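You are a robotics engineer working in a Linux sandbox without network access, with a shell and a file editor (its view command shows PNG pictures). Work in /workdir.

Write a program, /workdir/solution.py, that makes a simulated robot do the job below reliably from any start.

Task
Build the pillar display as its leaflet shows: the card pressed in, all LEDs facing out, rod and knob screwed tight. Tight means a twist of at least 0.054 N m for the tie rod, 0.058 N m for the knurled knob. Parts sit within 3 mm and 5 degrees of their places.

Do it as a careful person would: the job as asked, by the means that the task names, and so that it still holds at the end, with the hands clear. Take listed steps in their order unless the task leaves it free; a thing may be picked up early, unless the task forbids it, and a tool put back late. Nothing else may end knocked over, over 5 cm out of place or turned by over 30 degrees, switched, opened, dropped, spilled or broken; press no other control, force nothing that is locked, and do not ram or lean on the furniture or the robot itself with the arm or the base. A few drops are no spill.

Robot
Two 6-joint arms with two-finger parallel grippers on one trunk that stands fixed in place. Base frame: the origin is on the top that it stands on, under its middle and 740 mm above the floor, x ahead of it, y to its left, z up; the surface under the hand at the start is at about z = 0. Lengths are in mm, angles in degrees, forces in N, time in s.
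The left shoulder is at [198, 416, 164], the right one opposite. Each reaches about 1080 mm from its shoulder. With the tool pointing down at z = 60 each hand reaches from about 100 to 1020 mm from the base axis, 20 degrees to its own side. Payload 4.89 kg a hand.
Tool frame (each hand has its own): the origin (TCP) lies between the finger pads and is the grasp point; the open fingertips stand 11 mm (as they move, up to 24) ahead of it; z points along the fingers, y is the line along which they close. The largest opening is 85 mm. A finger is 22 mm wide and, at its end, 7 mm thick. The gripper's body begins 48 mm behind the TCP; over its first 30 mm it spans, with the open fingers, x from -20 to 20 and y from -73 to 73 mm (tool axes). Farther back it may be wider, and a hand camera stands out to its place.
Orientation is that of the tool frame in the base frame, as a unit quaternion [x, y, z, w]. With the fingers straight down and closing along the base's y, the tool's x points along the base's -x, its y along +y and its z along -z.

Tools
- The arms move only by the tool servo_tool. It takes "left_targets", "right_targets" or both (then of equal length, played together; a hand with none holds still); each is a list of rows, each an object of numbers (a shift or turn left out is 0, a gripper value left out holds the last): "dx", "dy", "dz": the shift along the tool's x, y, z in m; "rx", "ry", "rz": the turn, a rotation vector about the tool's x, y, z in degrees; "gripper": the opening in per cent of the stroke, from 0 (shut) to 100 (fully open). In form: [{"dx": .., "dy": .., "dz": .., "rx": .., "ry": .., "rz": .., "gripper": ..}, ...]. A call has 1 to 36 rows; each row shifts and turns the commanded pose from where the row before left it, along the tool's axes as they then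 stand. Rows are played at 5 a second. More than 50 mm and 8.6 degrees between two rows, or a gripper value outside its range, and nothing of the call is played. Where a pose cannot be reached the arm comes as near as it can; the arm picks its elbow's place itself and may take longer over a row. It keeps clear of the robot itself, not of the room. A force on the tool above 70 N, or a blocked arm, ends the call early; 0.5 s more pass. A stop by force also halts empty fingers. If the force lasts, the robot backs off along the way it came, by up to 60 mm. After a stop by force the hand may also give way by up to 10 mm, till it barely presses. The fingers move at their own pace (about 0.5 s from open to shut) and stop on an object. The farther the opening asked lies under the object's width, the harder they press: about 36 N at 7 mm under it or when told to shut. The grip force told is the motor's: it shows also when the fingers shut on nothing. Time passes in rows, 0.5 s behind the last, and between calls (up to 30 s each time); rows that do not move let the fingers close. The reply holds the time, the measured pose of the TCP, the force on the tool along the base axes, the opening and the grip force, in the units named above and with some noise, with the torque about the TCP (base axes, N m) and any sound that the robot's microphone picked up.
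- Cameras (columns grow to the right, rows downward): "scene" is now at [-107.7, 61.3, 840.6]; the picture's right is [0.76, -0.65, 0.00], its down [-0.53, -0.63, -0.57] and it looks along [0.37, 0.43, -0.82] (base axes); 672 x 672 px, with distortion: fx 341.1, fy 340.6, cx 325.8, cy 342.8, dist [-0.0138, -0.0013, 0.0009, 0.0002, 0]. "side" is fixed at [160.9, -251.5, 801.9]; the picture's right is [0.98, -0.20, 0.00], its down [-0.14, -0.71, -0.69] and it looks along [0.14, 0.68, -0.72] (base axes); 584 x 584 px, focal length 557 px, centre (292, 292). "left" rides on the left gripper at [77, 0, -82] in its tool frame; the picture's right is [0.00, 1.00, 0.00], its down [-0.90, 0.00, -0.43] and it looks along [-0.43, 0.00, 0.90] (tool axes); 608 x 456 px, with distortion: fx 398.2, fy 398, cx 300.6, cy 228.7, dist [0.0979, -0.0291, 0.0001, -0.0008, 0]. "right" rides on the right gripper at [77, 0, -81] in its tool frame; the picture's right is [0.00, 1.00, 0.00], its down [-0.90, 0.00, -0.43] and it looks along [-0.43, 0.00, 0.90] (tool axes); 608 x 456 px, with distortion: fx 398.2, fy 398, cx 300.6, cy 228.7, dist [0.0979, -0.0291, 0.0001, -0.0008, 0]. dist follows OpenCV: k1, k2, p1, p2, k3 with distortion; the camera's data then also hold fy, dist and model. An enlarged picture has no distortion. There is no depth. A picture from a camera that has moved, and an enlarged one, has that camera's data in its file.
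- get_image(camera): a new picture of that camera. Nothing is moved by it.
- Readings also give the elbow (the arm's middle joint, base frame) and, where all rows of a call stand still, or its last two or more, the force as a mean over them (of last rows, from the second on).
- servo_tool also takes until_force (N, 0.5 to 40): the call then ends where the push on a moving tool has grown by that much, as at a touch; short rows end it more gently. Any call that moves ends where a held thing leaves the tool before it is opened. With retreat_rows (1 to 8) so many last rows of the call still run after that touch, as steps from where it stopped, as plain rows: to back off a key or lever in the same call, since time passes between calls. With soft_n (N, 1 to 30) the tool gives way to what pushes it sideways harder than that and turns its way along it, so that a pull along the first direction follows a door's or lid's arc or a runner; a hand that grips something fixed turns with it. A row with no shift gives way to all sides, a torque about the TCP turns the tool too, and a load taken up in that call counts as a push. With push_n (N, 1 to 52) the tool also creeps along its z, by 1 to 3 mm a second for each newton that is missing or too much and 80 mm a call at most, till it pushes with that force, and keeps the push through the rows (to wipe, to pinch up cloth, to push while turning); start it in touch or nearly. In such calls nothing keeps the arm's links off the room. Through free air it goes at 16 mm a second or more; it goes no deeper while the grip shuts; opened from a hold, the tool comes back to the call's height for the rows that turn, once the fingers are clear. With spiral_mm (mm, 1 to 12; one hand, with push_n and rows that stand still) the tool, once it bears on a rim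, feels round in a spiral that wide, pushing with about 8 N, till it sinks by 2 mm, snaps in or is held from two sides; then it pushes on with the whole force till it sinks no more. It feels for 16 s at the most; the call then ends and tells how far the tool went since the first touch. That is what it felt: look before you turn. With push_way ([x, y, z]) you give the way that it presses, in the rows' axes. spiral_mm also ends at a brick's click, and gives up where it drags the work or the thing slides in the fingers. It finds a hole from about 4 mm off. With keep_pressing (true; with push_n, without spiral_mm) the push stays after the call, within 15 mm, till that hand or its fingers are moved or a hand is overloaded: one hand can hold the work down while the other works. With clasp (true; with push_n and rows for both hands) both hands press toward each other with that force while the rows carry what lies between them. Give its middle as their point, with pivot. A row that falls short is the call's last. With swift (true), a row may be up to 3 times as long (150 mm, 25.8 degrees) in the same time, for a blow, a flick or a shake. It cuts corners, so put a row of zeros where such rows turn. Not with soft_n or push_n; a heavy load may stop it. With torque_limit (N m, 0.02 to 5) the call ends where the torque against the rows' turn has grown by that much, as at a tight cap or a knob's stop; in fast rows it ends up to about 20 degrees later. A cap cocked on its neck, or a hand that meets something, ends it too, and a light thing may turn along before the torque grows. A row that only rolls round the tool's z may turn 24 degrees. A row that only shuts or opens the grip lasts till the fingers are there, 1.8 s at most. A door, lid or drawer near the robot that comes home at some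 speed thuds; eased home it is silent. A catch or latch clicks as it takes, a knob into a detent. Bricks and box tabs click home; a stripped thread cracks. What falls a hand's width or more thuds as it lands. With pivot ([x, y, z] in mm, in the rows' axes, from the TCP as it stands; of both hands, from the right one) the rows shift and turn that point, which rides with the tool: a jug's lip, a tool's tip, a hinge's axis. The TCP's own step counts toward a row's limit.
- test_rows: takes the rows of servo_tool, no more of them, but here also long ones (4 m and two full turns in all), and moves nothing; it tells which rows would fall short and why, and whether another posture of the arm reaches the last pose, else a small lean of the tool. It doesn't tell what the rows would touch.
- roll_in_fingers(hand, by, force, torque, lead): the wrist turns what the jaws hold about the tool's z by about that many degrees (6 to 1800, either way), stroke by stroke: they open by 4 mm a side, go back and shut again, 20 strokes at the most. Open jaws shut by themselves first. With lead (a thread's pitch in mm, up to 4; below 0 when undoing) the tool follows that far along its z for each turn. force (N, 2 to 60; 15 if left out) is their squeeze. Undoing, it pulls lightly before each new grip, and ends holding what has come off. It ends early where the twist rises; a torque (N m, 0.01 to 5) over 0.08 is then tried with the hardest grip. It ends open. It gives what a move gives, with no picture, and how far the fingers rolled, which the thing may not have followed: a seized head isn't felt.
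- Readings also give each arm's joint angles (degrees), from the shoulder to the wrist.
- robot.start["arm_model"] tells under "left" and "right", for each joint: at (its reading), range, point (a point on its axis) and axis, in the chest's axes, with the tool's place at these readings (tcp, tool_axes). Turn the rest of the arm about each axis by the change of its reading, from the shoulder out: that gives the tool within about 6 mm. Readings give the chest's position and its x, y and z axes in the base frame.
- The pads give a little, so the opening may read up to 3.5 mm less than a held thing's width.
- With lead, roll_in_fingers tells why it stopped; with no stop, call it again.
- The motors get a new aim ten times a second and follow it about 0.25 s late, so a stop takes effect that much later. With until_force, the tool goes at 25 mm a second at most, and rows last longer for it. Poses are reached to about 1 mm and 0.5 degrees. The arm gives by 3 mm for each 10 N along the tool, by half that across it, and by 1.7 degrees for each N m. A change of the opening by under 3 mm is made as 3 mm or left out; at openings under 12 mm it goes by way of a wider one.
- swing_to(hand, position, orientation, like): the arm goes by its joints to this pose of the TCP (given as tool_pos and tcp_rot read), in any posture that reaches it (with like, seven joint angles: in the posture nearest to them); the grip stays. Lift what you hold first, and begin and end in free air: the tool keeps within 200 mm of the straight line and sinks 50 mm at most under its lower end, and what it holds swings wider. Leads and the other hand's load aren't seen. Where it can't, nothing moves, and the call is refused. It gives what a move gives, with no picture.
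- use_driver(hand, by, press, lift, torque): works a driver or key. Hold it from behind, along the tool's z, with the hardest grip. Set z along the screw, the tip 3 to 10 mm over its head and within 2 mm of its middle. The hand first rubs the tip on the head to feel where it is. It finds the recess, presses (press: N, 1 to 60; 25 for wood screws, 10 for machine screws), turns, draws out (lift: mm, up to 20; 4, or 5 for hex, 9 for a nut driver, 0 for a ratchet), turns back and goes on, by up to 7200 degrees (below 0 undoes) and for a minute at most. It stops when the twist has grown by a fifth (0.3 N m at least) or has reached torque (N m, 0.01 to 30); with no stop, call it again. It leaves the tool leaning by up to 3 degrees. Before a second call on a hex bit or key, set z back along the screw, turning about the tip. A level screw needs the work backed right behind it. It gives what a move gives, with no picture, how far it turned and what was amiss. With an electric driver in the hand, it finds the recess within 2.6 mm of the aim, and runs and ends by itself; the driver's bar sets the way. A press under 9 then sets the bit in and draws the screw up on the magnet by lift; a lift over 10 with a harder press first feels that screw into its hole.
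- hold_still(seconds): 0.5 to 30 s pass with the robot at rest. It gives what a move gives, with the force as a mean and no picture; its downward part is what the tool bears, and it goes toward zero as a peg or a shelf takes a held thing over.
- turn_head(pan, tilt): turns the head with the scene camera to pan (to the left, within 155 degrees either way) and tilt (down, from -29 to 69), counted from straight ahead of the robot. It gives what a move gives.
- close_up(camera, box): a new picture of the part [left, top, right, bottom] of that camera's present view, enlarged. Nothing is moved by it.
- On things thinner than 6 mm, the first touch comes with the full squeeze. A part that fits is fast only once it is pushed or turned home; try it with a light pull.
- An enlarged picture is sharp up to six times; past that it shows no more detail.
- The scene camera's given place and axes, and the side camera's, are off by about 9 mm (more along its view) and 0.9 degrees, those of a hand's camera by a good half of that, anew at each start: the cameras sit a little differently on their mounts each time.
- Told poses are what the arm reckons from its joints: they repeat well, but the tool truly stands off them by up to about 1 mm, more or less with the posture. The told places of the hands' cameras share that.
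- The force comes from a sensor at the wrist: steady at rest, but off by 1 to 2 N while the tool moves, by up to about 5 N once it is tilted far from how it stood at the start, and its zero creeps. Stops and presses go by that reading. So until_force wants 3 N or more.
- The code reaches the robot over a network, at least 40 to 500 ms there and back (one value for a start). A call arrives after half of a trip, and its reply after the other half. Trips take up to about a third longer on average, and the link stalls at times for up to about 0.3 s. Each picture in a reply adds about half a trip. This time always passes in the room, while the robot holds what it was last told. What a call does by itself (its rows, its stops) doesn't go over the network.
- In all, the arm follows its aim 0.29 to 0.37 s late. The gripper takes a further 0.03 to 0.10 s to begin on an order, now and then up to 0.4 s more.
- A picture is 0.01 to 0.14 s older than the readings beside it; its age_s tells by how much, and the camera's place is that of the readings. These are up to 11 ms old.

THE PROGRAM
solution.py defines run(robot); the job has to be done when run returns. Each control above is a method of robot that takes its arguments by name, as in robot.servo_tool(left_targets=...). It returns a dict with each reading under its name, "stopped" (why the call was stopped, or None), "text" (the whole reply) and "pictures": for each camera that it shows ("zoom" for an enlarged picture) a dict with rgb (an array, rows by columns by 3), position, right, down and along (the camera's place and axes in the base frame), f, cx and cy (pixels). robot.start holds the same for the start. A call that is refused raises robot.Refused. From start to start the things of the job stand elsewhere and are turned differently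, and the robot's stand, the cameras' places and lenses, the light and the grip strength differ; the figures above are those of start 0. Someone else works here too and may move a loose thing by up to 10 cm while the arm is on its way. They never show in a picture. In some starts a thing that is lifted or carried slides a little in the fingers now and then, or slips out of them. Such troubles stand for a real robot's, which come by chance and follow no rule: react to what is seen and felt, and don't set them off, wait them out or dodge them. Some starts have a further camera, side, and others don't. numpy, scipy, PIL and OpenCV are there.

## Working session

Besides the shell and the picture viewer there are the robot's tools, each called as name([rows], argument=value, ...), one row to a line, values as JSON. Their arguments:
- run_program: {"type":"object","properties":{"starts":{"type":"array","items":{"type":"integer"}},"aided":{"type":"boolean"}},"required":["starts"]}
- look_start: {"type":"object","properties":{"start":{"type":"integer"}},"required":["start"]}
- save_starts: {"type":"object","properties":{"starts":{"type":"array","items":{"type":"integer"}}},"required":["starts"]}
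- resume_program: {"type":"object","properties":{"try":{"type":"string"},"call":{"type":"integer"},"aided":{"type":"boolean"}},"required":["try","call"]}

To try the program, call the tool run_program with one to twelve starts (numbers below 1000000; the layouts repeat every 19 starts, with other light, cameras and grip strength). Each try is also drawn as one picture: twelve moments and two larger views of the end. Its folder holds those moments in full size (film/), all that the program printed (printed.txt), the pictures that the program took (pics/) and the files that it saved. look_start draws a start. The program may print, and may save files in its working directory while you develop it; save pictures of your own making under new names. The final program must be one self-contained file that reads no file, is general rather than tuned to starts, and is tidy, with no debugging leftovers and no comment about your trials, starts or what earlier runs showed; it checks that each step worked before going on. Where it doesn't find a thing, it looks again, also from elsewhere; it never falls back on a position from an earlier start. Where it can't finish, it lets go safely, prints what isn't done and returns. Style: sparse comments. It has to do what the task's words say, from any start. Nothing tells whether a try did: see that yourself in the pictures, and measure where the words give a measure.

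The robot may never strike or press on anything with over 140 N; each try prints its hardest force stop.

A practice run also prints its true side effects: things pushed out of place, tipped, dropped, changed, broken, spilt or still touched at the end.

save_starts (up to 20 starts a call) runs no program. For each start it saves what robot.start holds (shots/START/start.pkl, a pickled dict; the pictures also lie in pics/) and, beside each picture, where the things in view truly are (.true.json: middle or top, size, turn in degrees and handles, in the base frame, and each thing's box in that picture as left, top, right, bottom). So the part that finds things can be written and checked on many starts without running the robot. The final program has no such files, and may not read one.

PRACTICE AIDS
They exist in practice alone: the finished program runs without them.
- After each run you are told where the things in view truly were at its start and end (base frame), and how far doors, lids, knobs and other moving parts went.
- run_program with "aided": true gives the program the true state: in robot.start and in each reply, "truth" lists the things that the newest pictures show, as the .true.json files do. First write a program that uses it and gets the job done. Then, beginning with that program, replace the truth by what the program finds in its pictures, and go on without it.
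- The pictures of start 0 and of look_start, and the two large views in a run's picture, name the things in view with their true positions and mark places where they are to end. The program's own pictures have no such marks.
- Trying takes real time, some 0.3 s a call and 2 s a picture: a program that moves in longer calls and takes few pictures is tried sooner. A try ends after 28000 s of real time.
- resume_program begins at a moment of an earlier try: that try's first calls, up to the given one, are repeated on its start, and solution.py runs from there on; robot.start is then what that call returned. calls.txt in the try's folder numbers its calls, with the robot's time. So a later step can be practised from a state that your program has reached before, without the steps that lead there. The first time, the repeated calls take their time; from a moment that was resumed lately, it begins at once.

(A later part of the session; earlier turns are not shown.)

```bash
cd /workdir && wc -l src/*.py && cat src/a_shapes.py src/b_arm.py
```

```text
   232 src/a_shapes.py
   216 src/b_arm.py
   274 src/c_plan.py
   196 src/d_view.py
   182 src/e_find.py
   247 src/ee_stray.py
   223 src/f_rig.py
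   335 src/g_sight.py
   435 src/h_job.py
  2340 total
"""Builds the pillar display: card, tie rod, four posts, four LED modules, cap and knob.

Lengths are in mm and angles in degrees; poses are 4 x 4 matrices.
"""
import itertools
import math
from contextlib import suppress

import cv2
import numpy as np
from scipy.optimize import least_squares
from scipy.spatial.transform import Rotation

UP = np.array([0.0, 0.0, 1.0])


class Trouble(Exception):
    """A step did not work."""


# ---------------------------------------------------------------- poses

def shift(x=0.0, y=0.0, z=0.0):
    T = np.eye(4)
    T[:3, 3] = x, y, z
    return T


def turn(x=0.0, y=0.0, z=0.0):
    T = np.eye(4)
    T[:3, :3] = Rotation.from_rotvec([x, y, z], degrees=True).as_matrix()
    return T


def flat(x, y, yaw, z=0.0):
    return shift(x, y, z) @ turn(z=yaw)


def twist(v):
    return shift(*v[:3]) @ turn(*v[3:6])


def untwist(T):
    return np.r_[T[:3, 3], Rotation.from_matrix(T[:3, :3]).as_rotvec(degrees=True)]


def apply(T, points):
    return np.asarray(points, float) @ T[:3, :3].T + T[:3, 3]


def yaw_of(T):
    return math.degrees(math.atan2(T[1, 0], T[0, 0]))


def norm(v):
    return np.linalg.norm(v, axis=-1)


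def unit(v):
    return v / np.maximum(norm(v), 1e-9)[..., None]


def lattice(xs, ys, zs):
    return np.array(list(itertools.product(xs, ys, zs)), float)


def raised(T, height):
    return shift(z=height) @ T


def gap(A, B):
    """Distance and angle between two poses."""
    v = untwist(inv(A) @ B)
    return norm(v[:3]), norm(v[3:])


def blend(A, B, f):
    v = untwist(inv(A) @ B)
    return A @ twist(f * v)


inv = np.linalg.inv
DOWN = turn(y=180)


# ---------------------------------------------------------------- the kit

def box(hx, hy, z0, z1, x=0.0, y=0.0):
    return np.array([[x - hx, y - hy, z0], [x + hx, y + hy, z1]], float)


def outline(hx, hy, z, x=0.0, y=0.0):
    c = [(x + i * hx, y + j * hy, z) for i, j in ((-1, -1), (1, -1), (1, 1), (-1, 1))]
    return [(c[k], c[(k + 1) % 4]) for k in range(4)]


def uprights(hx, hy, z0, z1, x=0.0, y=0.0):
    return [((x + i * hx, y + j * hy, z0), (x + i * hx, y + j * hy, z1)) for i in (-1, 1) for j in (-1, 1)]


def circle(r, z, x=0.0, y=0.0, n=16):
    c = [(x + r * math.cos(a), y + r * math.sin(a), z) for a in np.linspace(0, 2 * math.pi, n + 1)]
    return list(zip(c, c[1:]))


def cross(z, outer, groove, core):
    """The section of a corner post."""
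    quarter = [(core, groove), (outer, groove), (outer, outer), (groove, outer), (groove, core)]
    c = [tuple(p) for a in range(0, 360, 90) for p in apply(flat(0, 0, a, z), np.c_[quarter, np.zeros(5)])]
    return list(zip(c, c[1:] + c[:1]))


def slab(hx, hy, z0, z1, y=0.0):
    return outline(hx, hy, z0, y=y) + uprights(hx, hy, z0, z1, y=y) + outline(hx, hy, z1, y=y)


class Shape:
    """Boxes, round pieces (radius, foot, top) and the edges that show in pictures."""

    def __init__(self, boxes=(), rounds=(), edges=()):
        self.boxes = np.array(list(boxes) + [box(r, r, a, b) for r, a, b in rounds])
        self.screens = np.array(list(boxes) + [box(0.7 * r, 0.7 * r, a, b) for r, a, b in rounds])
        self.rounds = rounds
        self.edges = np.array(edges, float).reshape(-1, 2, 3)
        self.bounds = np.array([self.boxes[:, 0].min(0), self.boxes[:, 1].max(0)])
        self.height = self.bounds[1, 2]


CORNERS = ((1, 1), (-1, 1), (-1, -1), (1, -1))
POST_HOLES = ((0, -32), (0, 32), (-55, -32), (-55, 32))
RACK_SLOTS = (-81, -27, 27, 81)

SHAPES = {
    'base': Shape(
        [box(65, 65, 0, 34), box(20.1, 4.5, 34, 42, y=17)],
        edges=outline(65, 65, 34) + outline(20.1, 4.5, 42, y=17)
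        + [e for i, j in CORNERS for e in outline(8.95, 8.95, 34, 37.5 * i, 37.5 * j)]),
    'holder': Shape([box(80, 55, 0, 28)], edges=outline(80, 55, 28) + outline(80, 55, 0)),
    'rack': Shape([box(50, 105, 0, 28)], edges=outline(50, 105, 28) + outline(50, 105, 0)),
    'card': Shape(
        [box(20, 1, 7, 59), box(16, 1, 0, 7), box(13, 3.5, 34, 52)],
        edges=slab(20, 1, 7, 59) + outline(16, 1, 0) + slab(13, 3.5, 34, 52)),
    'rod': Shape(rounds=[(5.95, 7.1, 123), (3, 125.2, 155.5), (2.1, 155.5, 157.1), (3, 0, 6)]),
    'post': Shape(
        [box(7.5, 7.5, 0, 141)],
        edges=uprights(7.5, 7.5, 2, 139) + cross(141, 6.65, 3, 3.55) + cross(1.4, 7.5, 2.1, 3.55)),
    'module': Shape(
        [box(29.4, 2.5, 0, 120, y=-4), box(33, 1.5, 1.3, 118.7), box(24.5, 2.5, 2, 118, y=4)],
        edges=slab(29.4, 2.5, 0, 120, y=-4) + slab(33, 1.5, 1.3, 118.7)[:8] + outline(32.4, 0.8, 120)[1::2]
        + slab(24.5, 2.5, 2, 118, y=4)),
    'cap': Shape(
        [box(49.5, 49.5, 0, 12), box(17, 17, 12, 26)],
        edges=slab(49.5, 49.5, 0, 12) + outline(17, 17, 26) + circle(3.4, 26, n=8)),
    'knob': Shape(rounds=[(13.6, 0, 17)]),
}

SEATS = {
    'card': [shift(0, 17, 35.5)],
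    'rod': [shift(z=26.5)],
    'post': [shift(37.5 * i, 37.5 * j, 14) for i, j in CORNERS],
    'module': [turn(z=a) @ shift(0, -37.5, 34) for a in (0, 90, 180, 270)],
    'cap': [shift(z=148.5)],
    'knob': [shift(z=174.5)],
}
# How far above its seat a part meets the mouth that takes it.
STROKE = {'card': 6.5, 'rod': 7.5, 'post': 20, 'module': 121, 'cap': 35, 'knob': 9}
# Turns about its own axis that leave a part the same.
TURNS = {'card': (0,), 'post': range(0, 360, 90), 'module': (0,), 'cap': range(0, 360, 90),
         'rod': range(0, 360, 45), 'knob': range(0, 360, 45)}
ORDER = ('card', 'rod') + ('post',) * 4 + ('module',) * 4 + ('cap', 'knob')


class Thing:
    """A thing that lies on the table (no parent) or rides on another thing or in a hand."""

    def __init__(self, kind, local, parent=None):
        self.kind, self.local, self.parent = kind, local, parent
        self.shape = SHAPES[kind]
        self.home = None if parent is None else (parent, local)
        self.views, self.sunk = [], 0  # for a part that went astray: the pictures that show it, and how deep it may stick

    @property
    def T(self):
        return self.local if self.parent is None else self.parent.T @ self.local

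    def attach(self, parent, T):
        self.parent = parent
        self.local = T if parent is None else inv(parent.T) @ T

    @property
    def astray(self):
        return self.parent is None and bool(self.views)

    @property
    def upright(self):
        return self.T[2, 2] > 0.85

    def corners(self):
        return apply(self.T, lattice(*self.shape.bounds.T))

    def drawn(self, G, distance):
        """The tool's pose in a grasp G, drawn back the way that the part comes out."""
        return shift(*distance * (self.T[:3, 2] if self.upright else UP)) @ self.T @ G


def end_for_end(part):
    return shift(z=part.shape.height) @ turn(y=180)


def stock(holder, rack):
    """The parts as they come, standing in the two holders."""
    parts = [Thing('card', shift(55, 32, 4), holder), Thing('rod', shift(54, -33, 4), holder)]
    parts += [Thing('post', shift(x, y, 4), holder) for x, y in POST_HOLES]
    return parts + [Thing('module', shift(0, y, 4), rack) for y in RACK_SLOTS]


def box_distances(points, T, boxes):
    """Signed distance from each point to the nearest of the boxes at pose T."""
    p = (points - T[:3, 3]) @ T[:3, :3]
    best = np.inf
    for low, high in boxes:
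        d = np.abs(p - (low + high) / 2) - (high - low) / 2
        best = np.minimum(best, norm(np.maximum(d, 0)) + np.minimum(d.max(-1), 0))
    return best


def fill(low, high, largest):
    """Balls (x, y, z, radius) that fill a box."""
    low, high = np.minimum(low, high), np.maximum(low, high)
    r = min((high - low).min() / 2, largest)
    axes = [np.linspace(a + r, b - r, math.ceil((b - a - 2 * r) / (1.5 * r) - 1e-6) + 1) for a, b in zip(low, high)]
    return np.array([(*p, r) for p in itertools.product(*axes)])


# ---------------------------------------------------------------- the arms

PAD = 12.0  # a grasp's point lies this far ahead of the TCP
SAG = 24.0  # how far a part may slide in the fingers and still be held
HOVER = SAG + 8
OVERHEAD = 190.0  # above everything on the table
MAST = np.array([(0, 0, 35, 62), (45, 0, 100, 45), (-55, 0, 100, 45)]
                + [(13 - 0.2 * z, 0, z, 40) for z in range(140, 800, 50)] + [(-140, 0, 860, 100)], float)


def fingertip(opening):
    """How far the fingers' ends are ahead of the TCP."""
    return math.sqrt(57 ** 2 - (opening / 2 - 5) ** 2) - 32.5


def finger_boxes(opening):
    half, tip = opening / 2, fingertip(opening)
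    one = [((-11, half, tip - 7), (11, half + 7, tip)), ((-11, half, tip - 38), (11, half + 14, tip - 6)),
           ((-14, half + 2, tip - 58), (14, half + 32, tip - 40)), ((-18, 20, -84), (18, 65 + opening / 8, -56)),
           ((-18, half / 2 + 8, -58), (18, half / 2 + 48, tip - 58))]
    one = np.array(one, float)
    return np.sort(np.concatenate([one, one * (1, -1, 1)]), axis=1)


def hand_balls(opening, known={}):
    """The gripper and its camera as balls in the tool frame, margins included."""
    key = round(opening)
    if key not in known:
        balls = [fill(low, high, 5 if high[2] > -30 else 10) for low, high in finger_boxes(key)]
        balls = np.concatenate(balls) + (0, 0, 0, 1)
        body = [(0, 0, -74, 28), (0, 22, -74, 27), (0, -22, -74, 27), (0, 0, -115, 44), (0, 0, -155, 46),
                (83, 0, -96, 26), (55, 0, -112, 22), (-44, 0, -102, 31)]
        known[key] = np.concatenate([balls, body])
    return known[key]


def part_balls(shape, T):
    """A part held at pose T in the tool frame as balls, with the room that it takes if it slides down."""
    low, high = shape.bounds
    balls = fill(np.minimum(low, -6) * (1, 1, 0) - SAG * UP, np.maximum(high, 6), 9)
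    return np.c_[apply(T, balls[:, :3]), balls[:, 3]]


class Arm:
    """A UR5e in its elbow-up posture.

    A config is (heading, reach and height of the wrist, pitch, lean, roll), angles in radians.
    """
    UPPER, FORE, SHOULDER, ASIDE, WRIST, TOOL = 425.0, 392.0, 164.0, 134.0, 100.0, 242.0
    HOUSING = (70.0, 115.0, 160.0)

    def __init__(self, name, foot):
        self.name, self.foot = name, np.array([foot[0], foot[1], 0.0])
        self.side = -1.0 if name == 'left' else 1.0
        self.column = np.array([(*foot[:2], z, r) for z, r in ((15, 80), (80, 66), (160, 66), (195, 62))])
        self.T, self.aim = np.eye(4), np.eye(4)
        self.opening, self.shut = 85.0, False
        self.held, self.gripped, self.slid = None, 0.0, 0.0
        self.eye, self.calibrated = np.eye(4), False

    def axes(self, heading, pitch):
        zero = np.zeros_like(heading)
        ahead = np.stack([np.cos(heading), np.sin(heading), zero], -1)
        left = np.stack([-np.sin(heading), np.cos(heading), zero], -1)
        c, s = np.cos(pitch)[..., None], np.sin(pitch)[..., None]
        return ahead, left, c * ahead - s * UP, -s * ahead - c * UP

    def config(self, T):
        x, z = T[..., :3, 0], T[..., :3, 2]
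        w = T[..., :3, 3] - self.TOOL * z - self.foot
        reach = np.sqrt(np.maximum(w[..., 0] ** 2 + w[..., 1] ** 2 - self.ASIDE ** 2, 0))
        heading = np.arctan2(w[..., 1], w[..., 0]) - self.side * np.arctan2(self.ASIDE, reach)
        heading = (heading + math.pi) % (2 * math.pi) - math.pi
        ahead, left, _, _ = self.axes(heading, heading)
        pitch = np.arctan2(-(z * ahead).sum(-1), -z[..., 2])
        link = self.axes(heading, pitch)[2]
        lean = np.arcsin(np.clip((z * left).sum(-1), -1, 1))
        roll = np.arctan2((x * np.cross(z, link)).sum(-1), -(x * link).sum(-1))
        return np.stack([heading, reach, w[..., 2], pitch, lean, roll], -1)

    def pose(self, c):
        heading, reach, height, pitch, lean, roll = np.moveaxis(c, -1, 0)
        ahead, left, link, down = self.axes(heading, pitch)
        z = np.cos(lean)[..., None] * down + np.sin(lean)[..., None] * left
        x = np.sin(roll)[..., None] * np.cross(z, link) - np.cos(roll)[..., None] * link
        T = np.zeros(heading.shape + (4, 4))
        T[..., :3, 0], T[..., :3, 1], T[..., :3, 2], T[..., 3, 3] = x, np.cross(z, x), z, 1
        T[..., :3, 3] = (self.foot + reach[..., None] * ahead + self.side * self.ASIDE * left
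                         + height[..., None] * UP + self.TOOL * z)
        return T

    def links(self, T):
        """For poses T: the room left to the joints' limits, and the links as balls."""
        heading, reach, height, pitch, lean, roll = np.moveaxis(self.config(T), -1, 0)
        ahead, left, link, _ = self.axes(heading, pitch)
        inward = self.side * left
        a, h = reach - self.WRIST * np.cos(pitch), height + self.WRIST * np.sin(pitch) - self.SHOULDER
        span = np.maximum(np.hypot(a, h), 40)
        lift = np.arctan2(a, h) - np.arccos(
            np.clip((span ** 2 + self.UPPER ** 2 - self.FORE ** 2) / (2 * span * self.UPPER), -1, 1))
        room = np.minimum.reduce([
            span - 162, 800 - span, reach - 50, 3 * (166 - np.degrees(np.abs(heading))),
            3 * (168 - np.degrees(np.abs(roll))), 3 * (np.degrees(lift) + 88), 3 * (66 - np.degrees(np.abs(lean)))])
        shoulder = self.foot + self.SHOULDER * UP
        elbow = shoulder + self.UPPER * (np.sin(lift)[:, None] * ahead + np.cos(lift)[:, None] * UP)
        wrist = shoulder + a[:, None] * ahead + h[:, None] * UP
        hand, z = T[:, :3, 3] - self.TOOL * T[:, :3, 2], T[:, :3, 2]
        balls = [(shoulder + s * inward, 64) for s in self.HOUSING]
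        balls += [(shoulder + f * (elbow - shoulder) + 138 * inward, 60) for f in np.linspace(0.1, 0.9, 7)]
        balls += [(elbow + s * inward, 72) for s in (7, 80, 150)]
        balls += [(elbow + f * (wrist - elbow) + 7 * inward, 54) for f in np.linspace(0.15, 0.9, 6)]
        balls += [(wrist + s * inward, 54) for s in (-15, 60, 130)]
        balls += [(wrist + self.ASIDE * inward - 25 * link, 54), (hand - 50 * link, 54),
                  (hand - 20 * z, 54), (hand + 45 * z, 50)]
        return room, np.stack([np.c_[p, np.full(len(p), r)] for p, r in balls], 1)

    def carried(self, T, balls):
        """Balls given in the tool frame, at poses T."""
        points = np.einsum('nij,kj->nki', T[:, :3, :3], balls[:, :3]) + T[:, None, :3, 3]
        return np.concatenate([points, np.broadcast_to(balls[:, 3:], points.shape[:2] + (1,))], -1)

    def body(self, T, opening):
        """The hand as a few large balls, with the margin that the robot keeps to itself."""
        hand = [(0, 0, -80, 44), (0, 0, -120, 54), (83, 0, -96, 35), (-44, 0, -102, 41)]
        for s in (-1, 1):
            hand += [(0, s * (opening / 2 + 7), 8, 29), (0, s * (opening / 2 + 18), -28, 32),
                     (0, s * (50 + opening / 8), -62, 34)]
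        return self.carried(T, np.array(hand))


def ball_gaps(a, b):
    """The least gap between balls a (poses, balls, 4) and balls b, for each pose."""
    d = norm(a[:, :, None, :3] - b[..., None, :, :3]) - a[:, :, None, 3] - b[..., None, :, 3]
    return d.min((1, 2))


def walls(ends):
    far, left, right = ends
    return [(np.eye(4), np.array([b], float)) for b in (
        [(far - 10, -3000, 0), (3000, 3000, 3000)], [(-3000, left + 20, 0), (3000, 3000, 3000)],
        [(-3000, -3000, 0), (3000, right - 20, 3000)])]


class World:
    """What stands where, and how much room an arm has among it."""

    def __init__(self, arms):
        self.arms, self.things, self.fixed, self.margin = arms, [], [], 0.0
        self.shunned = {arm: [] for arm in arms}  # poses that an arm has failed to get to

    def other(self, arm):
        return self.arms[arm is self.arms[0]]

    def fence(self, leaflet, ends):
        """Takes in the walls, the leaflet and whatever stands beyond the kit on either side."""
        ys = [t.T[1, 3] for t in self.things] + [leaflet[1, 3]]
        spans = [(-228, 228), (-3000, min(ys) - leaflet[1, 3] - 260), (max(ys) - leaflet[1, 3] + 260, 3000)]
        self.fixed = [(leaflet @ turn(y=35), np.array([[(0, a, -10), (60, b, 40)], [(-14, a, 40), (60, b, 345)]]))
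                      for a, b in spans]
        self.fixed += [(leaflet, np.array([[(120, a, 0), (200, b, 170)]], float)) for a, b in spans[:1]]
        self.fixed += [(np.eye(4), np.array([b], float)) for b in (
            [(150, -3000, 0), (3000, min(ys) - 200, 75)], [(150, max(ys) + 200, 0), (3000, 3000, 75)])]
        self.fixed += walls(ends)

    def on(self, parent, kind=None):
        return [t for t in self.things if t.parent is parent and kind in (None, t.kind)]

    def solids(self, ignore=()):
        loose = [t for t in self.things if not isinstance(t.parent, Arm) and t not in ignore]
        return [(t.T, t.shape.boxes) for t in loose] + self.fixed

    def ball_room(self, balls, ignore=(), cap=40.0):
        room = np.minimum((balls[..., 2] - balls[..., 3]).min(-1) + 1, cap)
        for T, boxes in self.solids(ignore):
            corners = apply(T, lattice(*zip(boxes[:, 0].min(0), boxes[:, 1].max(0))))
            reach = balls[..., 3:] + cap
            near = ((balls[..., :3] > corners.min(0) - reach) & (balls[..., :3] < corners.max(0) + reach)).all(-1)
            if near.any():
                picked = balls[near]
                np.minimum.at(room, np.nonzero(near)[0], box_distances(picked[:, :3], T, boxes) - picked[:, 3])
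        return room

    def room(self, arm, poses, opening, ignore=(), load=None):
        """The least free distance at each pose; below zero it is out of reach or touches something."""
        T = np.array(poses).reshape(-1, 4, 4)
        room, links = arm.links(T)
        whole = np.concatenate([links, arm.body(T, opening)], 1)
        columns = np.concatenate([a.column for a in self.arms])
        shoulder = 0.6 * links[:, 1:2] + 0.4 * links[:, 2:3] + (0, 0, 0, 10)
        upper = np.concatenate([links[:, :10] - (0, 0, 0, 6), shoulder], 1)
        room = np.minimum.reduce([room, ball_gaps(whole[:, 22:], upper),
                                  ball_gaps(whole[:, 13:], columns), ball_gaps(whole[:, 3:], MAST)]) - self.margin
        live = room > -5
        if live.any():
            hand = hand_balls(opening) if load is None else np.concatenate([hand_balls(opening), load])
            hand = arm.carried(T[live], hand)
            room[live] = np.minimum.reduce([room[live], self.ball_room(links[live], ignore),
                                            self.ball_room(hand, ignore, 20.0)])
            if load is not None:
                robot = np.concatenate([links[live, :10], np.tile(arm.column, (live.sum(), 1, 1))], 1)
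                room[live] = np.minimum(room[live], ball_gaps(hand[:, -len(load):], robot))
        return room

    def swing(self, arm, ignore=()):
        """The headings that the arm can turn to before its shoulder sweeps into something."""
        now = arm.config(arm.T)[0]
        headings = now + np.radians(np.arange(-200, 201))
        inward = arm.side * arm.axes(headings, headings)[1]
        balls = [np.c_[arm.foot + arm.SHOULDER * UP + s * inward, np.full(len(inward), 64)] for s in arm.HOUSING]
        room = self.ball_room(np.stack(balls, 1), ignore) - self.margin / 2
        tight = room < min(room[200], 1) - 0.01
        above, below = np.nonzero(tight[200:])[0], np.nonzero(tight[200::-1])[0]
        return (headings[201 - below[0]] if len(below) else -math.pi,
                headings[199 + above[0]] if len(above) else math.pi)
```

```bash
cd /workdir && cat src/c_plan.py
```

```text
# ---------------------------------------------------------------- choosing grasps

SPARE, LOOSE = 18.0, 8.0  # the opening over a part's width when taking it and when letting go
FIRST_TURN = range(0, 151, 15)  # the steps of the turn that starts a thread


class Grasp:
    """Where the tool is in a part's frame."""

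    def __init__(self, yaw, tilt, height, width, aside=0.0, cost=0.0, y=0.0):
        self.G = shift(0, y, height) @ turn(z=yaw) @ shift(aside) @ DOWN @ turn(y=tilt) @ shift(z=-PAD)
        self.width = width
        self.cost = cost + (tilt / 15) ** 2 + abs(aside) / 10


def above(floor, tilt):
    """The grasp's height at which the lower corner of a tilted finger is at floor."""
    t = math.radians(abs(tilt))
    return floor + 12.5 * math.cos(t) + 11 * math.sin(t)


def grasps(kind, to_seat=True):
    halves, quarters, eighths = (0, 180), range(0, 360, 90), range(0, 360, 45)
    if kind == 'card':
        return [Grasp(a, t, h, 7, math.copysign(s, t), (h - 46) / 4 + s / 3) for a in halves
                for t in (0, 8, -8, 16, -16, 22, -22, 32, -32) for h in (46, 52) for s in (0, 9)]
    if kind == 'rod':
        return [Grasp(a, 0, 108, 12) for a in eighths]
    if kind == 'post':
        return [Grasp(a, t, 121, 15) for a in quarters for t in (0, 15, -15, 28, -28, 42)]
    if kind == 'module':
        return [Grasp(a, t, 106, 13, math.copysign(s, t), 3 * (t > 0), 0.5) for a in halves
                for t in (-16, -22, 22, -32, 32, -42, 42) for s in (4, 10)]
    if kind == 'cap':
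        return [Grasp(a, t, above(13.5, t), 34) for a in quarters for t in (0, 14, -14, 28, -28, 42, -42)]
    if kind == 'knob':
        return [Grasp(a, t, above(2, t), 28) for a in eighths for t in ((0,) if to_seat else (0, 20, -20, 38, -38))]
    return [Grasp(a, t, above(35.5, t), 9, y=17) for a in halves for t in (0, 15, -15, 30, -30, 42)]


def slanted_grasps(kind, across):
    """Grasps for a part that lies or leans, closing along its y or, if across, along its x.

    The fingers come slantwise over its top end and may have to stop short of what it lies on.
    """
    width, half, heights = {
        'card': ((7, 20, (48, 40)), (40, 3.5, (44, 36, 24))), 'rod': ((12, 6, (108, 90, 70, 45)),) * 2,
        'post': ((15, 7.5, (121, 100, 80, 60, 35)),) * 2, 'module': ((13, 33, (104, 85)), (66, 6.5, (100, 80, 60, 40))),
        'cap': ((34, 17, (30,)),) * 2, 'knob': ((28, 14, (19, 9)),) * 2}[kind][across]
    found, tilts = [], (25, 35, 45, 55, 65, 78, 90, 115, 135, 155)
    for yaw, tilt, (rank, height) in itertools.product((0, 180), tilts, enumerate(heights)):
        cos, sin = np.abs(turn(z=tilt)[:2, 0])
        short = (fingertip(width) - PAD) * sin + 11 * cos - half + 0.6
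        over = SHAPES[kind].height - height if tilt < 90 else height
        if over * cos > 55 and over * sin < 45:
            continue
        for aside, s in itertools.product({max(short, 0, half - 14), max(0, half - 14), max(short, half - 3)}, (1, -1)):
            found.append(Grasp(yaw + 90 * across, s * tilt, height, width, s * aside, 3 * rank + aside / 2))
    return found


def lying(part):
    """The poses in which a part lies flat on the table, with its middle over the origin."""
    low, high = part.shape.bounds
    return [shift(z=high[1]) @ turn(x=90) @ turn(z=a) @ shift(z=-high[2] / 2)
            for a in range(0, 360, 90 if high[0] == high[1] else 180)]


def table_seats(spots, rests):
    return [flat(*spot, a) @ rest for spot in spots for a in range(0, 360, 45) for rest in rests]


def stroke_of(part, parent):
    """How far a part is lowered into its place on a parent, or on the table."""
    return 0 if parent is None else STROKE[part.kind] if parent.kind == 'base' else 24


class Option:
    """An arm and a grasp that take a part to a seat on a parent, or to a place on the table."""

    def __init__(self, cost, part, arm, grasp, parent, seat):
        self.cost, self.part, self.arm, self.grasp, self.parent, self.seat = cost, part, arm, grasp, parent, seat
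        self.stroke = stroke_of(part, parent)

    @property
    def target(self):
        return self.seat if self.parent is None else self.parent.T @ self.seat


def rises(top):
    return sorted({0, 15, 30, 45, 60, top})


def cheapest(options):
    return min(filter(None, options), key=lambda o: o.cost, default=None)


class Planner:
    def __init__(self, world):
        self.world = world

    def rate(self, arm, strokes, opening, ignore=(), load=None):
        """The cost of each stroke (a list of poses); infinite where it cannot be made."""
        T = np.array(strokes)
        config, cost = arm.config(T), np.full(len(T), np.inf)
        low, high = self.world.swing(arm, ignore)
        live = (config[..., 0].min(1) >= low) & (config[..., 0].max(1) <= high)
        if live.any():
            room = self.world.room(arm, T[live], opening, ignore, load).reshape(live.sum(), -1).min(1)
            reach, roll = config[live, 0, 1], config[live, 0, 5]
            cost[live] = np.where(room < 0, np.inf, np.maximum(8 - room, 0) ** 2 / 12 + (roll / 2.2) ** 2
                                  + np.maximum(np.abs(reach - 450) - 200, 0) / 60)
        for S in self.world.shunned[arm]:
            cost += 8 * (norm((T - S)[..., :3, :] * (200, 200, 200, 1)).max(-1) < 25).any(1)
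        return cost

    def seating(self, part, arm, grasp, parent, seats, extra=0.0):
        """The best of the seats for a part in this grasp, or None."""
        frame, stroke = np.eye(4) if parent is None else parent.T, stroke_of(part, parent)
        G = inv(part.local) if part.parent is arm else grasp.G
        strokes = [[raised(frame @ S @ G, h) for h in rises(stroke + HOVER)] for S in seats]
        if part.shape.rounds and parent and parent.kind == 'base':
            strokes = [poses + [frame @ S @ turn(z=-a) @ G for a in FIRST_TURN] for poses, S in zip(strokes, seats)]
        costs = extra + self.rate(arm, strokes, grasp.width + LOOSE, [part])
        if parent is None and costs.min() < np.inf:
            costs += self.rate(arm, [s[2:3] for s in strokes], grasp.width, [part], part_balls(part.shape, inv(G)))
        if costs.min() < np.inf:
            return Option(costs.min(), part, arm, grasp, parent, seats[costs.argmin()])

    def best(self, part, choices, parent, seats, extra=0.0):
        """The best way to take a part and bring it to one of the seats, or None."""
        best, top = None, stroke_of(part, part.parent) + part.sunk + HOVER
        for arm in self.world.arms:
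            opening = min(choices[0].width + SPARE, 85)
            picks = self.rate(arm, [[part.drawn(g.G, h) for h in rises(top)] for g in choices], opening, [part])
            if part.astray:
                picks += self.rate(arm, [[part.drawn(g.G, 1)] for g in choices], choices[0].width, [part])
            if part.parent is None:
                higher = [[part.drawn(g.G, h) for h in (85, 110, 140)] for g in choices]
                picks += 8 * np.isinf(self.rate(arm, higher, opening, [part]))
            picks += [g.cost + 4 * (not arm.calibrated) for g in choices]
            for k in np.argsort(picks):
                if picks[k] + 0.5 >= (best.cost if best else np.inf):
                    break
                best = cheapest([best, self.seating(part, arm, choices[k], parent, seats, picks[k] + extra)])
        return best

    def inset(self, T):
        """How near a place is to a shoulder; what stands there is in the way, so it goes first and comes last."""
        return max(0.0, 330 - min(norm(T[:2, 3] - arm.foot[:2]) for arm in self.world.arms))

    def open_seats(self, part, base):
        """The base, its free seats for a part, and what each costs."""
        taken = [t.local[:3, 3] for t in self.world.on(base, part.kind)]
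        seats = [S @ turn(z=a) for S in SEATS[part.kind] if all(norm(S[:3, 3] - p) > 10 for p in taken)
                 for a in TURNS[part.kind]]
        extra = np.array([self.inset(base.T @ S) / 5 for S in seats])
        return base, seats, extra - extra.min()

    def to_base(self, part, base):
        return self.best(part, grasps(part.kind), *self.open_seats(part, base)) if part.upright else None

    def next_move(self, kind, base):
        """The best way to bring a part of this kind to the base, or None."""
        parts = [t for t in self.world.things if t.kind == kind and t.parent is not base]
        parts = [t for t in parts if t.astray] or parts
        for part in sorted(parts, key=lambda t: (t.parent is not None, -self.inset(t.T), t.T[0, 3])):
            option = self.to_base(part, base)
            if option:
                return option

    def shift_to(self, part, parent, seats, extra=0.0):
        """The best way, by any grasp, to put a part in one of the seats, or None."""
        sets = [grasps(part.kind, False)] if part.upright else []
        sets += [slanted_grasps(part.kind, across) for across in (0, 1) if part.astray]
        return cheapest(self.best(part, choices, parent, seats, extra) for choices in sets)

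    def relay(self, part, spots, onward, rests=(np.eye(4),)):
        """A way to set a part down at one of the spots, from where onward finds a way on."""
        kept = part.local
        for spot in spots:
            seats = table_seats([spot], rests)
            while seats and (option := self.shift_to(part, None, seats)):
                part.local = option.seat
                good, part.local = onward(), kept
                if good:
                    return option
                seats = [S for S in seats if S is not option.seat]

    def rescue(self, part, base, spots):
        """A way to bring a stray part, turned round if need be, to the base, to its holder or upright onto the table."""
        kept, kind, (parent, seat) = part.local, part.kind, part.home
        ways = [kept] + [kept @ turn(z=180)] * (kind == 'card')
        ways += [kept @ end_for_end(part)] if kind in ('post', 'module') and kept[2, 2] < 0.5 else []
        for part.local in ways:
            option = (kind in ('card', 'post') and self.shift_to(part, *self.open_seats(part, base))
                      or parent and self.shift_to(part, parent, [seat @ turn(z=a) for a in TURNS[kind]])
                      or kind not in ('card', 'rod') and self.relay(part, spots, lambda: self.to_base(part, base)))
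            if option:
                return option
        part.local = kept

    def drag(self, thing, offset):
        """A way to slide the base by its card slot, or the rack by a module, or None."""
        riders = self.world.on(thing)
        goal = shift(*offset) @ thing.T
        rim = np.array([e[0] + f * (e[1] - e[0]) for e in thing.shape.edges[:4] for f in np.arange(0, 1, 0.1)])
        rim = np.c_[rim[:, :2], np.full(len(rim), 9.0), np.full(len(rim), 1.0)]
        before, after = (self.world.ball_room(np.c_[apply(T, rim[:, :3]), rim[:, 3]][None], [thing] + riders)[0]
                         for T in (thing.T, goal))
        if after < min(before, 6) or (thing.kind == 'base' and riders):
            return None
        handles = [thing] if thing.kind == 'base' else sorted(riders, key=lambda t: self.inset(t.T))
        for handle in handles:
            choices, options = grasps(handle.kind), []
            for arm in self.world.arms:
                here = [handle.T @ g.G for g in choices]
                costs = self.rate(arm, [[T, raised(T, 36)] for T in here], choices[0].width + SPARE, [handle])
                kept, thing.local = thing.local, goal
                costs += self.rate(arm, [[shift(*offset, h) @ T for h in (0, 36)] for T in here],
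                                   choices[0].width + LOOSE, [handle])
                thing.local = kept
                options += [Option(c + g.cost + 4 * (not arm.calibrated), handle, arm, g, None, shift(*offset) @ handle.T)
                            for c, g in zip(costs, choices) if c < np.inf]
            if options:
                return cheapest(options)

    def rehearse(self, base, kinds):
        """How many parts of these kinds can be brought to the base in turn; a part on the table may be relayed."""
        things, arms = self.world.things, self.world.arms
        kept, count = ([(t.parent, t.local) for t in things], [arm.T for arm in arms]), 0
        self.world.margin += 3
        for kind in kinds:
            if kind in ('cap', 'knob'):
                ghost = Thing(kind, base.T @ SEATS[kind][0])
                option = self.to_base(ghost, base)
                ghost = [t for t in things if t.kind == kind]
            else:
                option = self.next_move(kind, base)
                ghost = [option.part] if option else []
            if option is None:
                break
            for part in ghost:
                part.attach(base, option.target)
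            option.arm.T, count = option.target @ option.grasp.G, count + 1
        self.world.margin -= 3
        for thing, (parent, local) in zip(things, kept[0]):
            thing.parent, thing.local = parent, local
        for arm, T in zip(arms, kept[1]):
            arm.T = T
        return count

    def make_room(self, base, rack, kinds):
        """The least offsets of the rack and the base with which the arms get at all seats and parts."""
        foot = min((arm.foot for arm in self.world.arms), key=lambda p: norm(base.T[:3, 3] - p))
        along = rack.T[:2, 1] * np.sign(rack.T[:2, 1] @ (rack.T[:3, 3] - foot)[:2])
        bearing = math.degrees(math.atan2(*(base.T[:3, 3] - foot)[1::-1]))
        outward = [d * turn(z=bearing + a)[:2, 0] for d in (15, 30, 44) for a in (0, 35, -35, 65, -65)]
        still = [np.zeros(2)]
        pairs = itertools.product(still + [d * along for d in range(15, 106, 15) if self.drag(rack, d * along)],
                                  still + outward)
        kept, best = (rack.local, base.local), (-1, None)
        for pair in sorted(pairs, key=lambda p: norm(p[0]) + 2.5 * norm(p[1])):
            rack.local, base.local = shift(*pair[0]) @ kept[0], kept[1]
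            if pair[1].any() and not self.drag(base, pair[1]):
                continue
            base.local = shift(*pair[1]) @ kept[1]
            best = max(best, (self.rehearse(base, kinds), pair), key=lambda b: b[0])
            if best[0] == len(kinds):
                break
        rack.local, base.local = kept
        return best[1]
```

```bash
cd /workdir && cat src/f_rig.py
```

```text
# ---------------------------------------------------------------- moving

class Dropped(Trouble):
    """The held part has left the fingers."""


class NoWay(Trouble):
    """No free path leads to a pose."""


def rows_along(start, poses, step, angle=8.0):
    """Rows that lead from start through the poses, none longer than step or angle."""
    rows, last = [], start
    for goal in poses:
        distance, degrees = gap(last, goal)
        count = max(1, math.ceil(max(distance / step, degrees / angle) - 1e-6))
        for T in [blend(last, goal, (k + 1) / count) for k in range(count)]:
            v = untwist(inv(last) @ T) * (1e-3, 1e-3, 1e-3, 1, 1, 1)
            rows.append(dict(zip(('dx', 'dy', 'dz', 'rx', 'ry', 'rz'), v.tolist())))
            last = T
    return rows


def curve(arm, configs, step=44.0, angle=7.5):
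    """Poses along the configs, each about a row from the last."""
    poses = []
    for a, b in zip(configs, configs[1:]):
        fine = arm.pose(np.linspace(a, b, 9))
        need = np.array([gap(p, q) for p, q in zip(fine, fine[1:])]).max(0) * 8 / (step, angle)
        poses += list(arm.pose(np.linspace(a, b, math.ceil(need.max()) + 1))[1:])
    return poses or [arm.pose(configs[-1])]


class Rig:
    """The robot: its calls, and paths that keep clear of what is known."""

    def __init__(self, robot):
        self.robot = robot
        self.robot = Spy(robot)  # DBG
        chest = robot.start['chest position']
        self.arms = [Arm(name, np.add(robot.start['arm_model'][name]['point'][0], chest)) for name in ('left', 'right')]
        self.world = World(self.arms)
        self.read(robot.start)
        for arm in self.arms:
            arm.aim = arm.T

    def read(self, reply):
        self.reply = reply
        for arm in self.arms:
            arm.T = shift(*reply[arm.name + '_tool_pos'])
            arm.T[:3, :3] = Rotation.from_quat(reply[arm.name + '_tcp_rot']).as_matrix()
            arm.opening = float(reply[arm.name + '_gripper_width'])
        return reply

    def force(self, arm):
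        return np.array(self.reply.get(arm.name + '_mean force', self.reply[arm.name + '_wrist_force']), float)

    def servo(self, arm, rows, **options):
        self.read(self.robot.servo_tool(**{arm.name + '_targets': rows}, **options))
        trace(self, arm, rows, options)  # DBG
        return self.reply

    def move(self, arm, poses, step=48.0, angle=8.2, pressing=False, **options):
        """Moves through the poses. True if it got there, False if a touch that was asked for ended it."""
        poses = np.array(poses).reshape(-1, 4, 4)
        if self.in_the_way(arm, poses) and not self.world.other(arm).shut:
            self.park(self.world.other(arm), [arm.T, *poses[::-2]])
        rows = rows_along(arm.aim, poses, step, angle) + [{}, {}]
        for first in range(0, len(rows), 36):
            stopped = self.servo(arm, rows[first:first + 36], **options)['stopped']
            short = any('out of reach' in key for key in self.reply)
            if stopped or short:
                break
        distance, degrees = gap(poses[-1], arm.T)
        errs(arm, poses[-1], len(rows)) if not stopped else 0  # DBG
        close = distance < 2 and degrees < 1 and not stopped
        pressing = (pressing or norm(self.force(arm)) > 12) and not stopped and not short
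        arm.aim = poses[-1] if pressing else blend(poses[-1], arm.T, 0.3 if close else 1)
        if arm.held is not None and (arm.opening < 0.8 or 'left the tool' in (stopped or '')):
            raise Dropped(f'the {arm.held.kind} left the fingers')
        if short or not stopped and distance > 7 + 0.3 * norm(self.force(arm)):
            self.world.margin = min(self.world.margin + 3 * short, 6)
            stopped = 'it fell short'
        if stopped and 'as was asked' not in stopped:
            self.world.shunned[arm].append(poses[-1])
            raise Trouble(f'the {arm.name} arm did not get there: {stopped}')
        return not stopped

    def grip(self, arm, opening):
        arm.shut = opening == 0
        if arm.shut or abs(opening - arm.opening) > 2:
            self.servo(arm, [{'gripper': min(100.0, opening / 0.852)}])

    def load(self, arm):
        return arm.held and part_balls(arm.held.shape, arm.held.local)

    def route(self, arm, goal):
        """A path to the goal with room to spare, or None. A long way leads over the top of everything."""
        opening, load = arm.opening, self.load(arm)
        start, end = arm.config(arm.aim), arm.config(goal)
        ends = self.world.room(arm, [arm.aim, goal], opening, load=load)
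        if ends[1] < -0.5:
            return None
        heights, best, most = [None, 0, 490, 580, 650, 720], None, -np.inf
        if norm(goal[:2, 3] - arm.aim[:2, 3]) > 120:
            balls = arm.carried(np.array([arm.aim, goal]), hand_balls(opening) if load is None else load)
            over = max(np.array([start[2], end[2]]) + OVERHEAD - (balls[..., 2] - balls[..., 3]).min(1))
            heights = [min(over, 720), min(over + 70, 720)] + heights
        for height in heights:
            configs = [start, end]
            if height is not None:
                tops = [np.r_[c[:2], max(height, start[2], end[2]), c[3:]] for c in (start, end)]
                for top in tops:
                    rise = min(top[2] + arm.WRIST * math.sin(top[3]) - arm.SHOULDER, 720)
                    top[1] = min(top[1], arm.WRIST * math.cos(top[3]) + math.sqrt(740 ** 2 - rise ** 2))
                configs = [start] + tops + [end]
            poses = curve(arm, configs)
            dense = np.array(curve(arm, configs, 14, 5))
            room = self.world.room(arm, dense, opening, load=load)
            apart = [norm(dense[:, :3, 3] - T[:3, 3]) for T in (arm.aim, goal)]
            need = np.minimum.reduce([np.full(len(room), 12.0)] + [e - 1 + 0.08 * d for e, d in zip(ends, apart)])
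            if (room >= need).all():
                return poses
            if (room >= np.minimum(need, 0)).all() and (room - need).min() > most:
                best, most = poses, (room - need).min()
        return best

    def arm_gap(self, arm, poses, others):
        """For each pose of the other arm, its least distance from this arm at any of the poses."""
        balls = [np.concatenate([a.links(T)[1], a.body(T, 85)], 1)
                 for a, T in ((arm, np.array(poses)), (self.world.other(arm), np.array(others)))]
        return ball_gaps(balls[1], balls[0].reshape(-1, 4))

    def in_the_way(self, arm, path):
        """Whether the other arm stands too near a path of this one."""
        other = [self.world.other(arm).T]
        return self.arm_gap(arm, path, other)[0] < min(25, self.arm_gap(arm, [arm.T], other)[0] - 1)

    def retreats(self, arm, poses):
        """Paths that take an arm up and away from poses of the other one, the best first."""
        heading, (low, high) = arm.config(arm.T)[0], self.world.swing(arm)
        stances = [(r, z, 0) for r in (300, 420, 540, 660) for z in (640, 760)] + [(260, 860, -1), (420, 860, -1)]
        spots = np.array([(h, *stance, 0, 0) for stance in stances
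                          for h in np.clip(np.r_[heading, np.radians(np.arange(-120, 121, 10))], low, high)])
        spots = np.unique(spots, axis=0)
        parked = arm.pose(spots)
        apart = np.array([self.arm_gap(arm, [T], poses).min() for T in parked])
        cost = np.maximum(150 - apart, 0) + 25 * np.abs(spots[:, 0] - heading) + np.abs(spots[:, 1] - 420) / 20
        cost[(self.world.room(arm, parked, arm.opening, load=self.load(arm)) < 5)
             | (apart < min(30, self.arm_gap(arm, [arm.T], poses).min() + 5))] = np.inf
        return filter(None, (self.route(arm, parked[k]) for k in np.argsort(cost)[:16] if cost[k] < np.inf))

    def park(self, arm, poses, in_turn=False):
        """Takes an arm away from poses of the other one; in turn, the other may first have to make way."""
        best = None
        for path in self.retreats(arm, poses):
            if not self.in_the_way(arm, path):
                return self.move(arm, path)
            best = best or path
        if best and in_turn and self.park(self.world.other(arm), [arm.T] + best[::-2]):
            return self.park(arm, poses[1:])

    def travel(self, arm, goal, parking=True):
        """Goes to the goal by a free path; the arms make way for each other."""
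        for attempt in range(3):
            path = self.route(arm, goal)
            if path and not self.in_the_way(arm, path):
                steps = list(zip([arm.aim] + path, path))[-2:] if goal[2, 3] < 300 else []
                back = ([arm.aim] + path)[:-6:-1]
                self.move(arm, path[:len(path) - len(steps)]
                          + [blend(a, b, f) for a, b in steps for f in (0.34, 0.67, 1)])
                if norm(self.force(arm)) < 12:
                    return
                self.move(arm, back, 25)
                break
            if not (path and parking and attempt < 2 and self.park(self.world.other(arm), [arm.T] + path[::-2], True)):
                break
        self.world.shunned[arm].append(goal)
        raise NoWay(f'the {arm.name} arm has no free path')

    def feel(self, arm, goal, force=6.0, step=4.0, slack=0.0):
        """Goes toward the goal; True if it meets something twice at one place, or once within slack of the goal."""
        last = None
        for _ in range(5):
            if self.move(arm, goal, step, until_force=force):
                return False
            if gap(goal, arm.T)[0] < slack or last is not None and gap(last, arm.T)[0] < 1:
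                break
            last = arm.T
        return True

    def view(self, arm, tool, rgb=np.zeros((456, 608, 3)), f=HAND_FOCAL, centre=HAND_CENTRE):
        """The view from the hand at a tool pose; without a picture it tells what could be seen from there."""
        other = self.world.other(arm)
        screens = [(tool, finger_boxes(arm.opening) + [[-2], [2]])]
        if arm.held is not None:
            screens.append((tool @ arm.held.local, arm.held.shape.screens))
        balls = [arm.links(tool[None])[1][0, :19], other.links(other.T[None])[1][0], arm.column, other.column]
        return View(rgb, f, centre, tool @ MOUNT, arm, screens, np.concatenate(balls))

    def enlarged(self, camera, edges):
        picture = self.robot.close_up(camera=camera, box=edges)['pictures']['zoom']
        T = shift(*picture['position'])
        T[:3, :3] = Rotation.from_matrix(np.transpose([picture[k] for k in ('right', 'down', 'along')])).as_matrix()
        return picture['rgb'], picture['f'], (picture['cx'], picture['cy']), T

    def picture(self, arm, points=None, margin=12.0):
        """A picture from the hand, enlarged to the points if there are any."""
        low, size = np.zeros(2), HAND_SIZE
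        if points is not None:
            uv = np.clip(self.view(arm, arm.T).project(points), 0, HAND_SIZE)
            size = HAND_SIZE * np.clip(((np.ptp(uv, axis=0) + 2 * margin) / HAND_SIZE).max(), 0.2, 1)
            low = np.clip((uv.min(0) + uv.max(0) - size) / 2, 0, HAND_SIZE - size)
        rgb, f, centre, camera = self.enlarged(arm.name, np.r_[low, np.minimum(low + size, HAND_SIZE)].round().tolist())
        tool = camera @ inv(MOUNT)
        tool[:3, 3] = arm.T[:3, 3]
        return self.view(arm, tool, rgb, f, centre)

    def head_picture(self, pan, tilt):
        self.read(self.robot.turn_head(pan=pan, tilt=tilt))
        return View(*self.enlarged('scene', [0, 0, 672, 672]))
```

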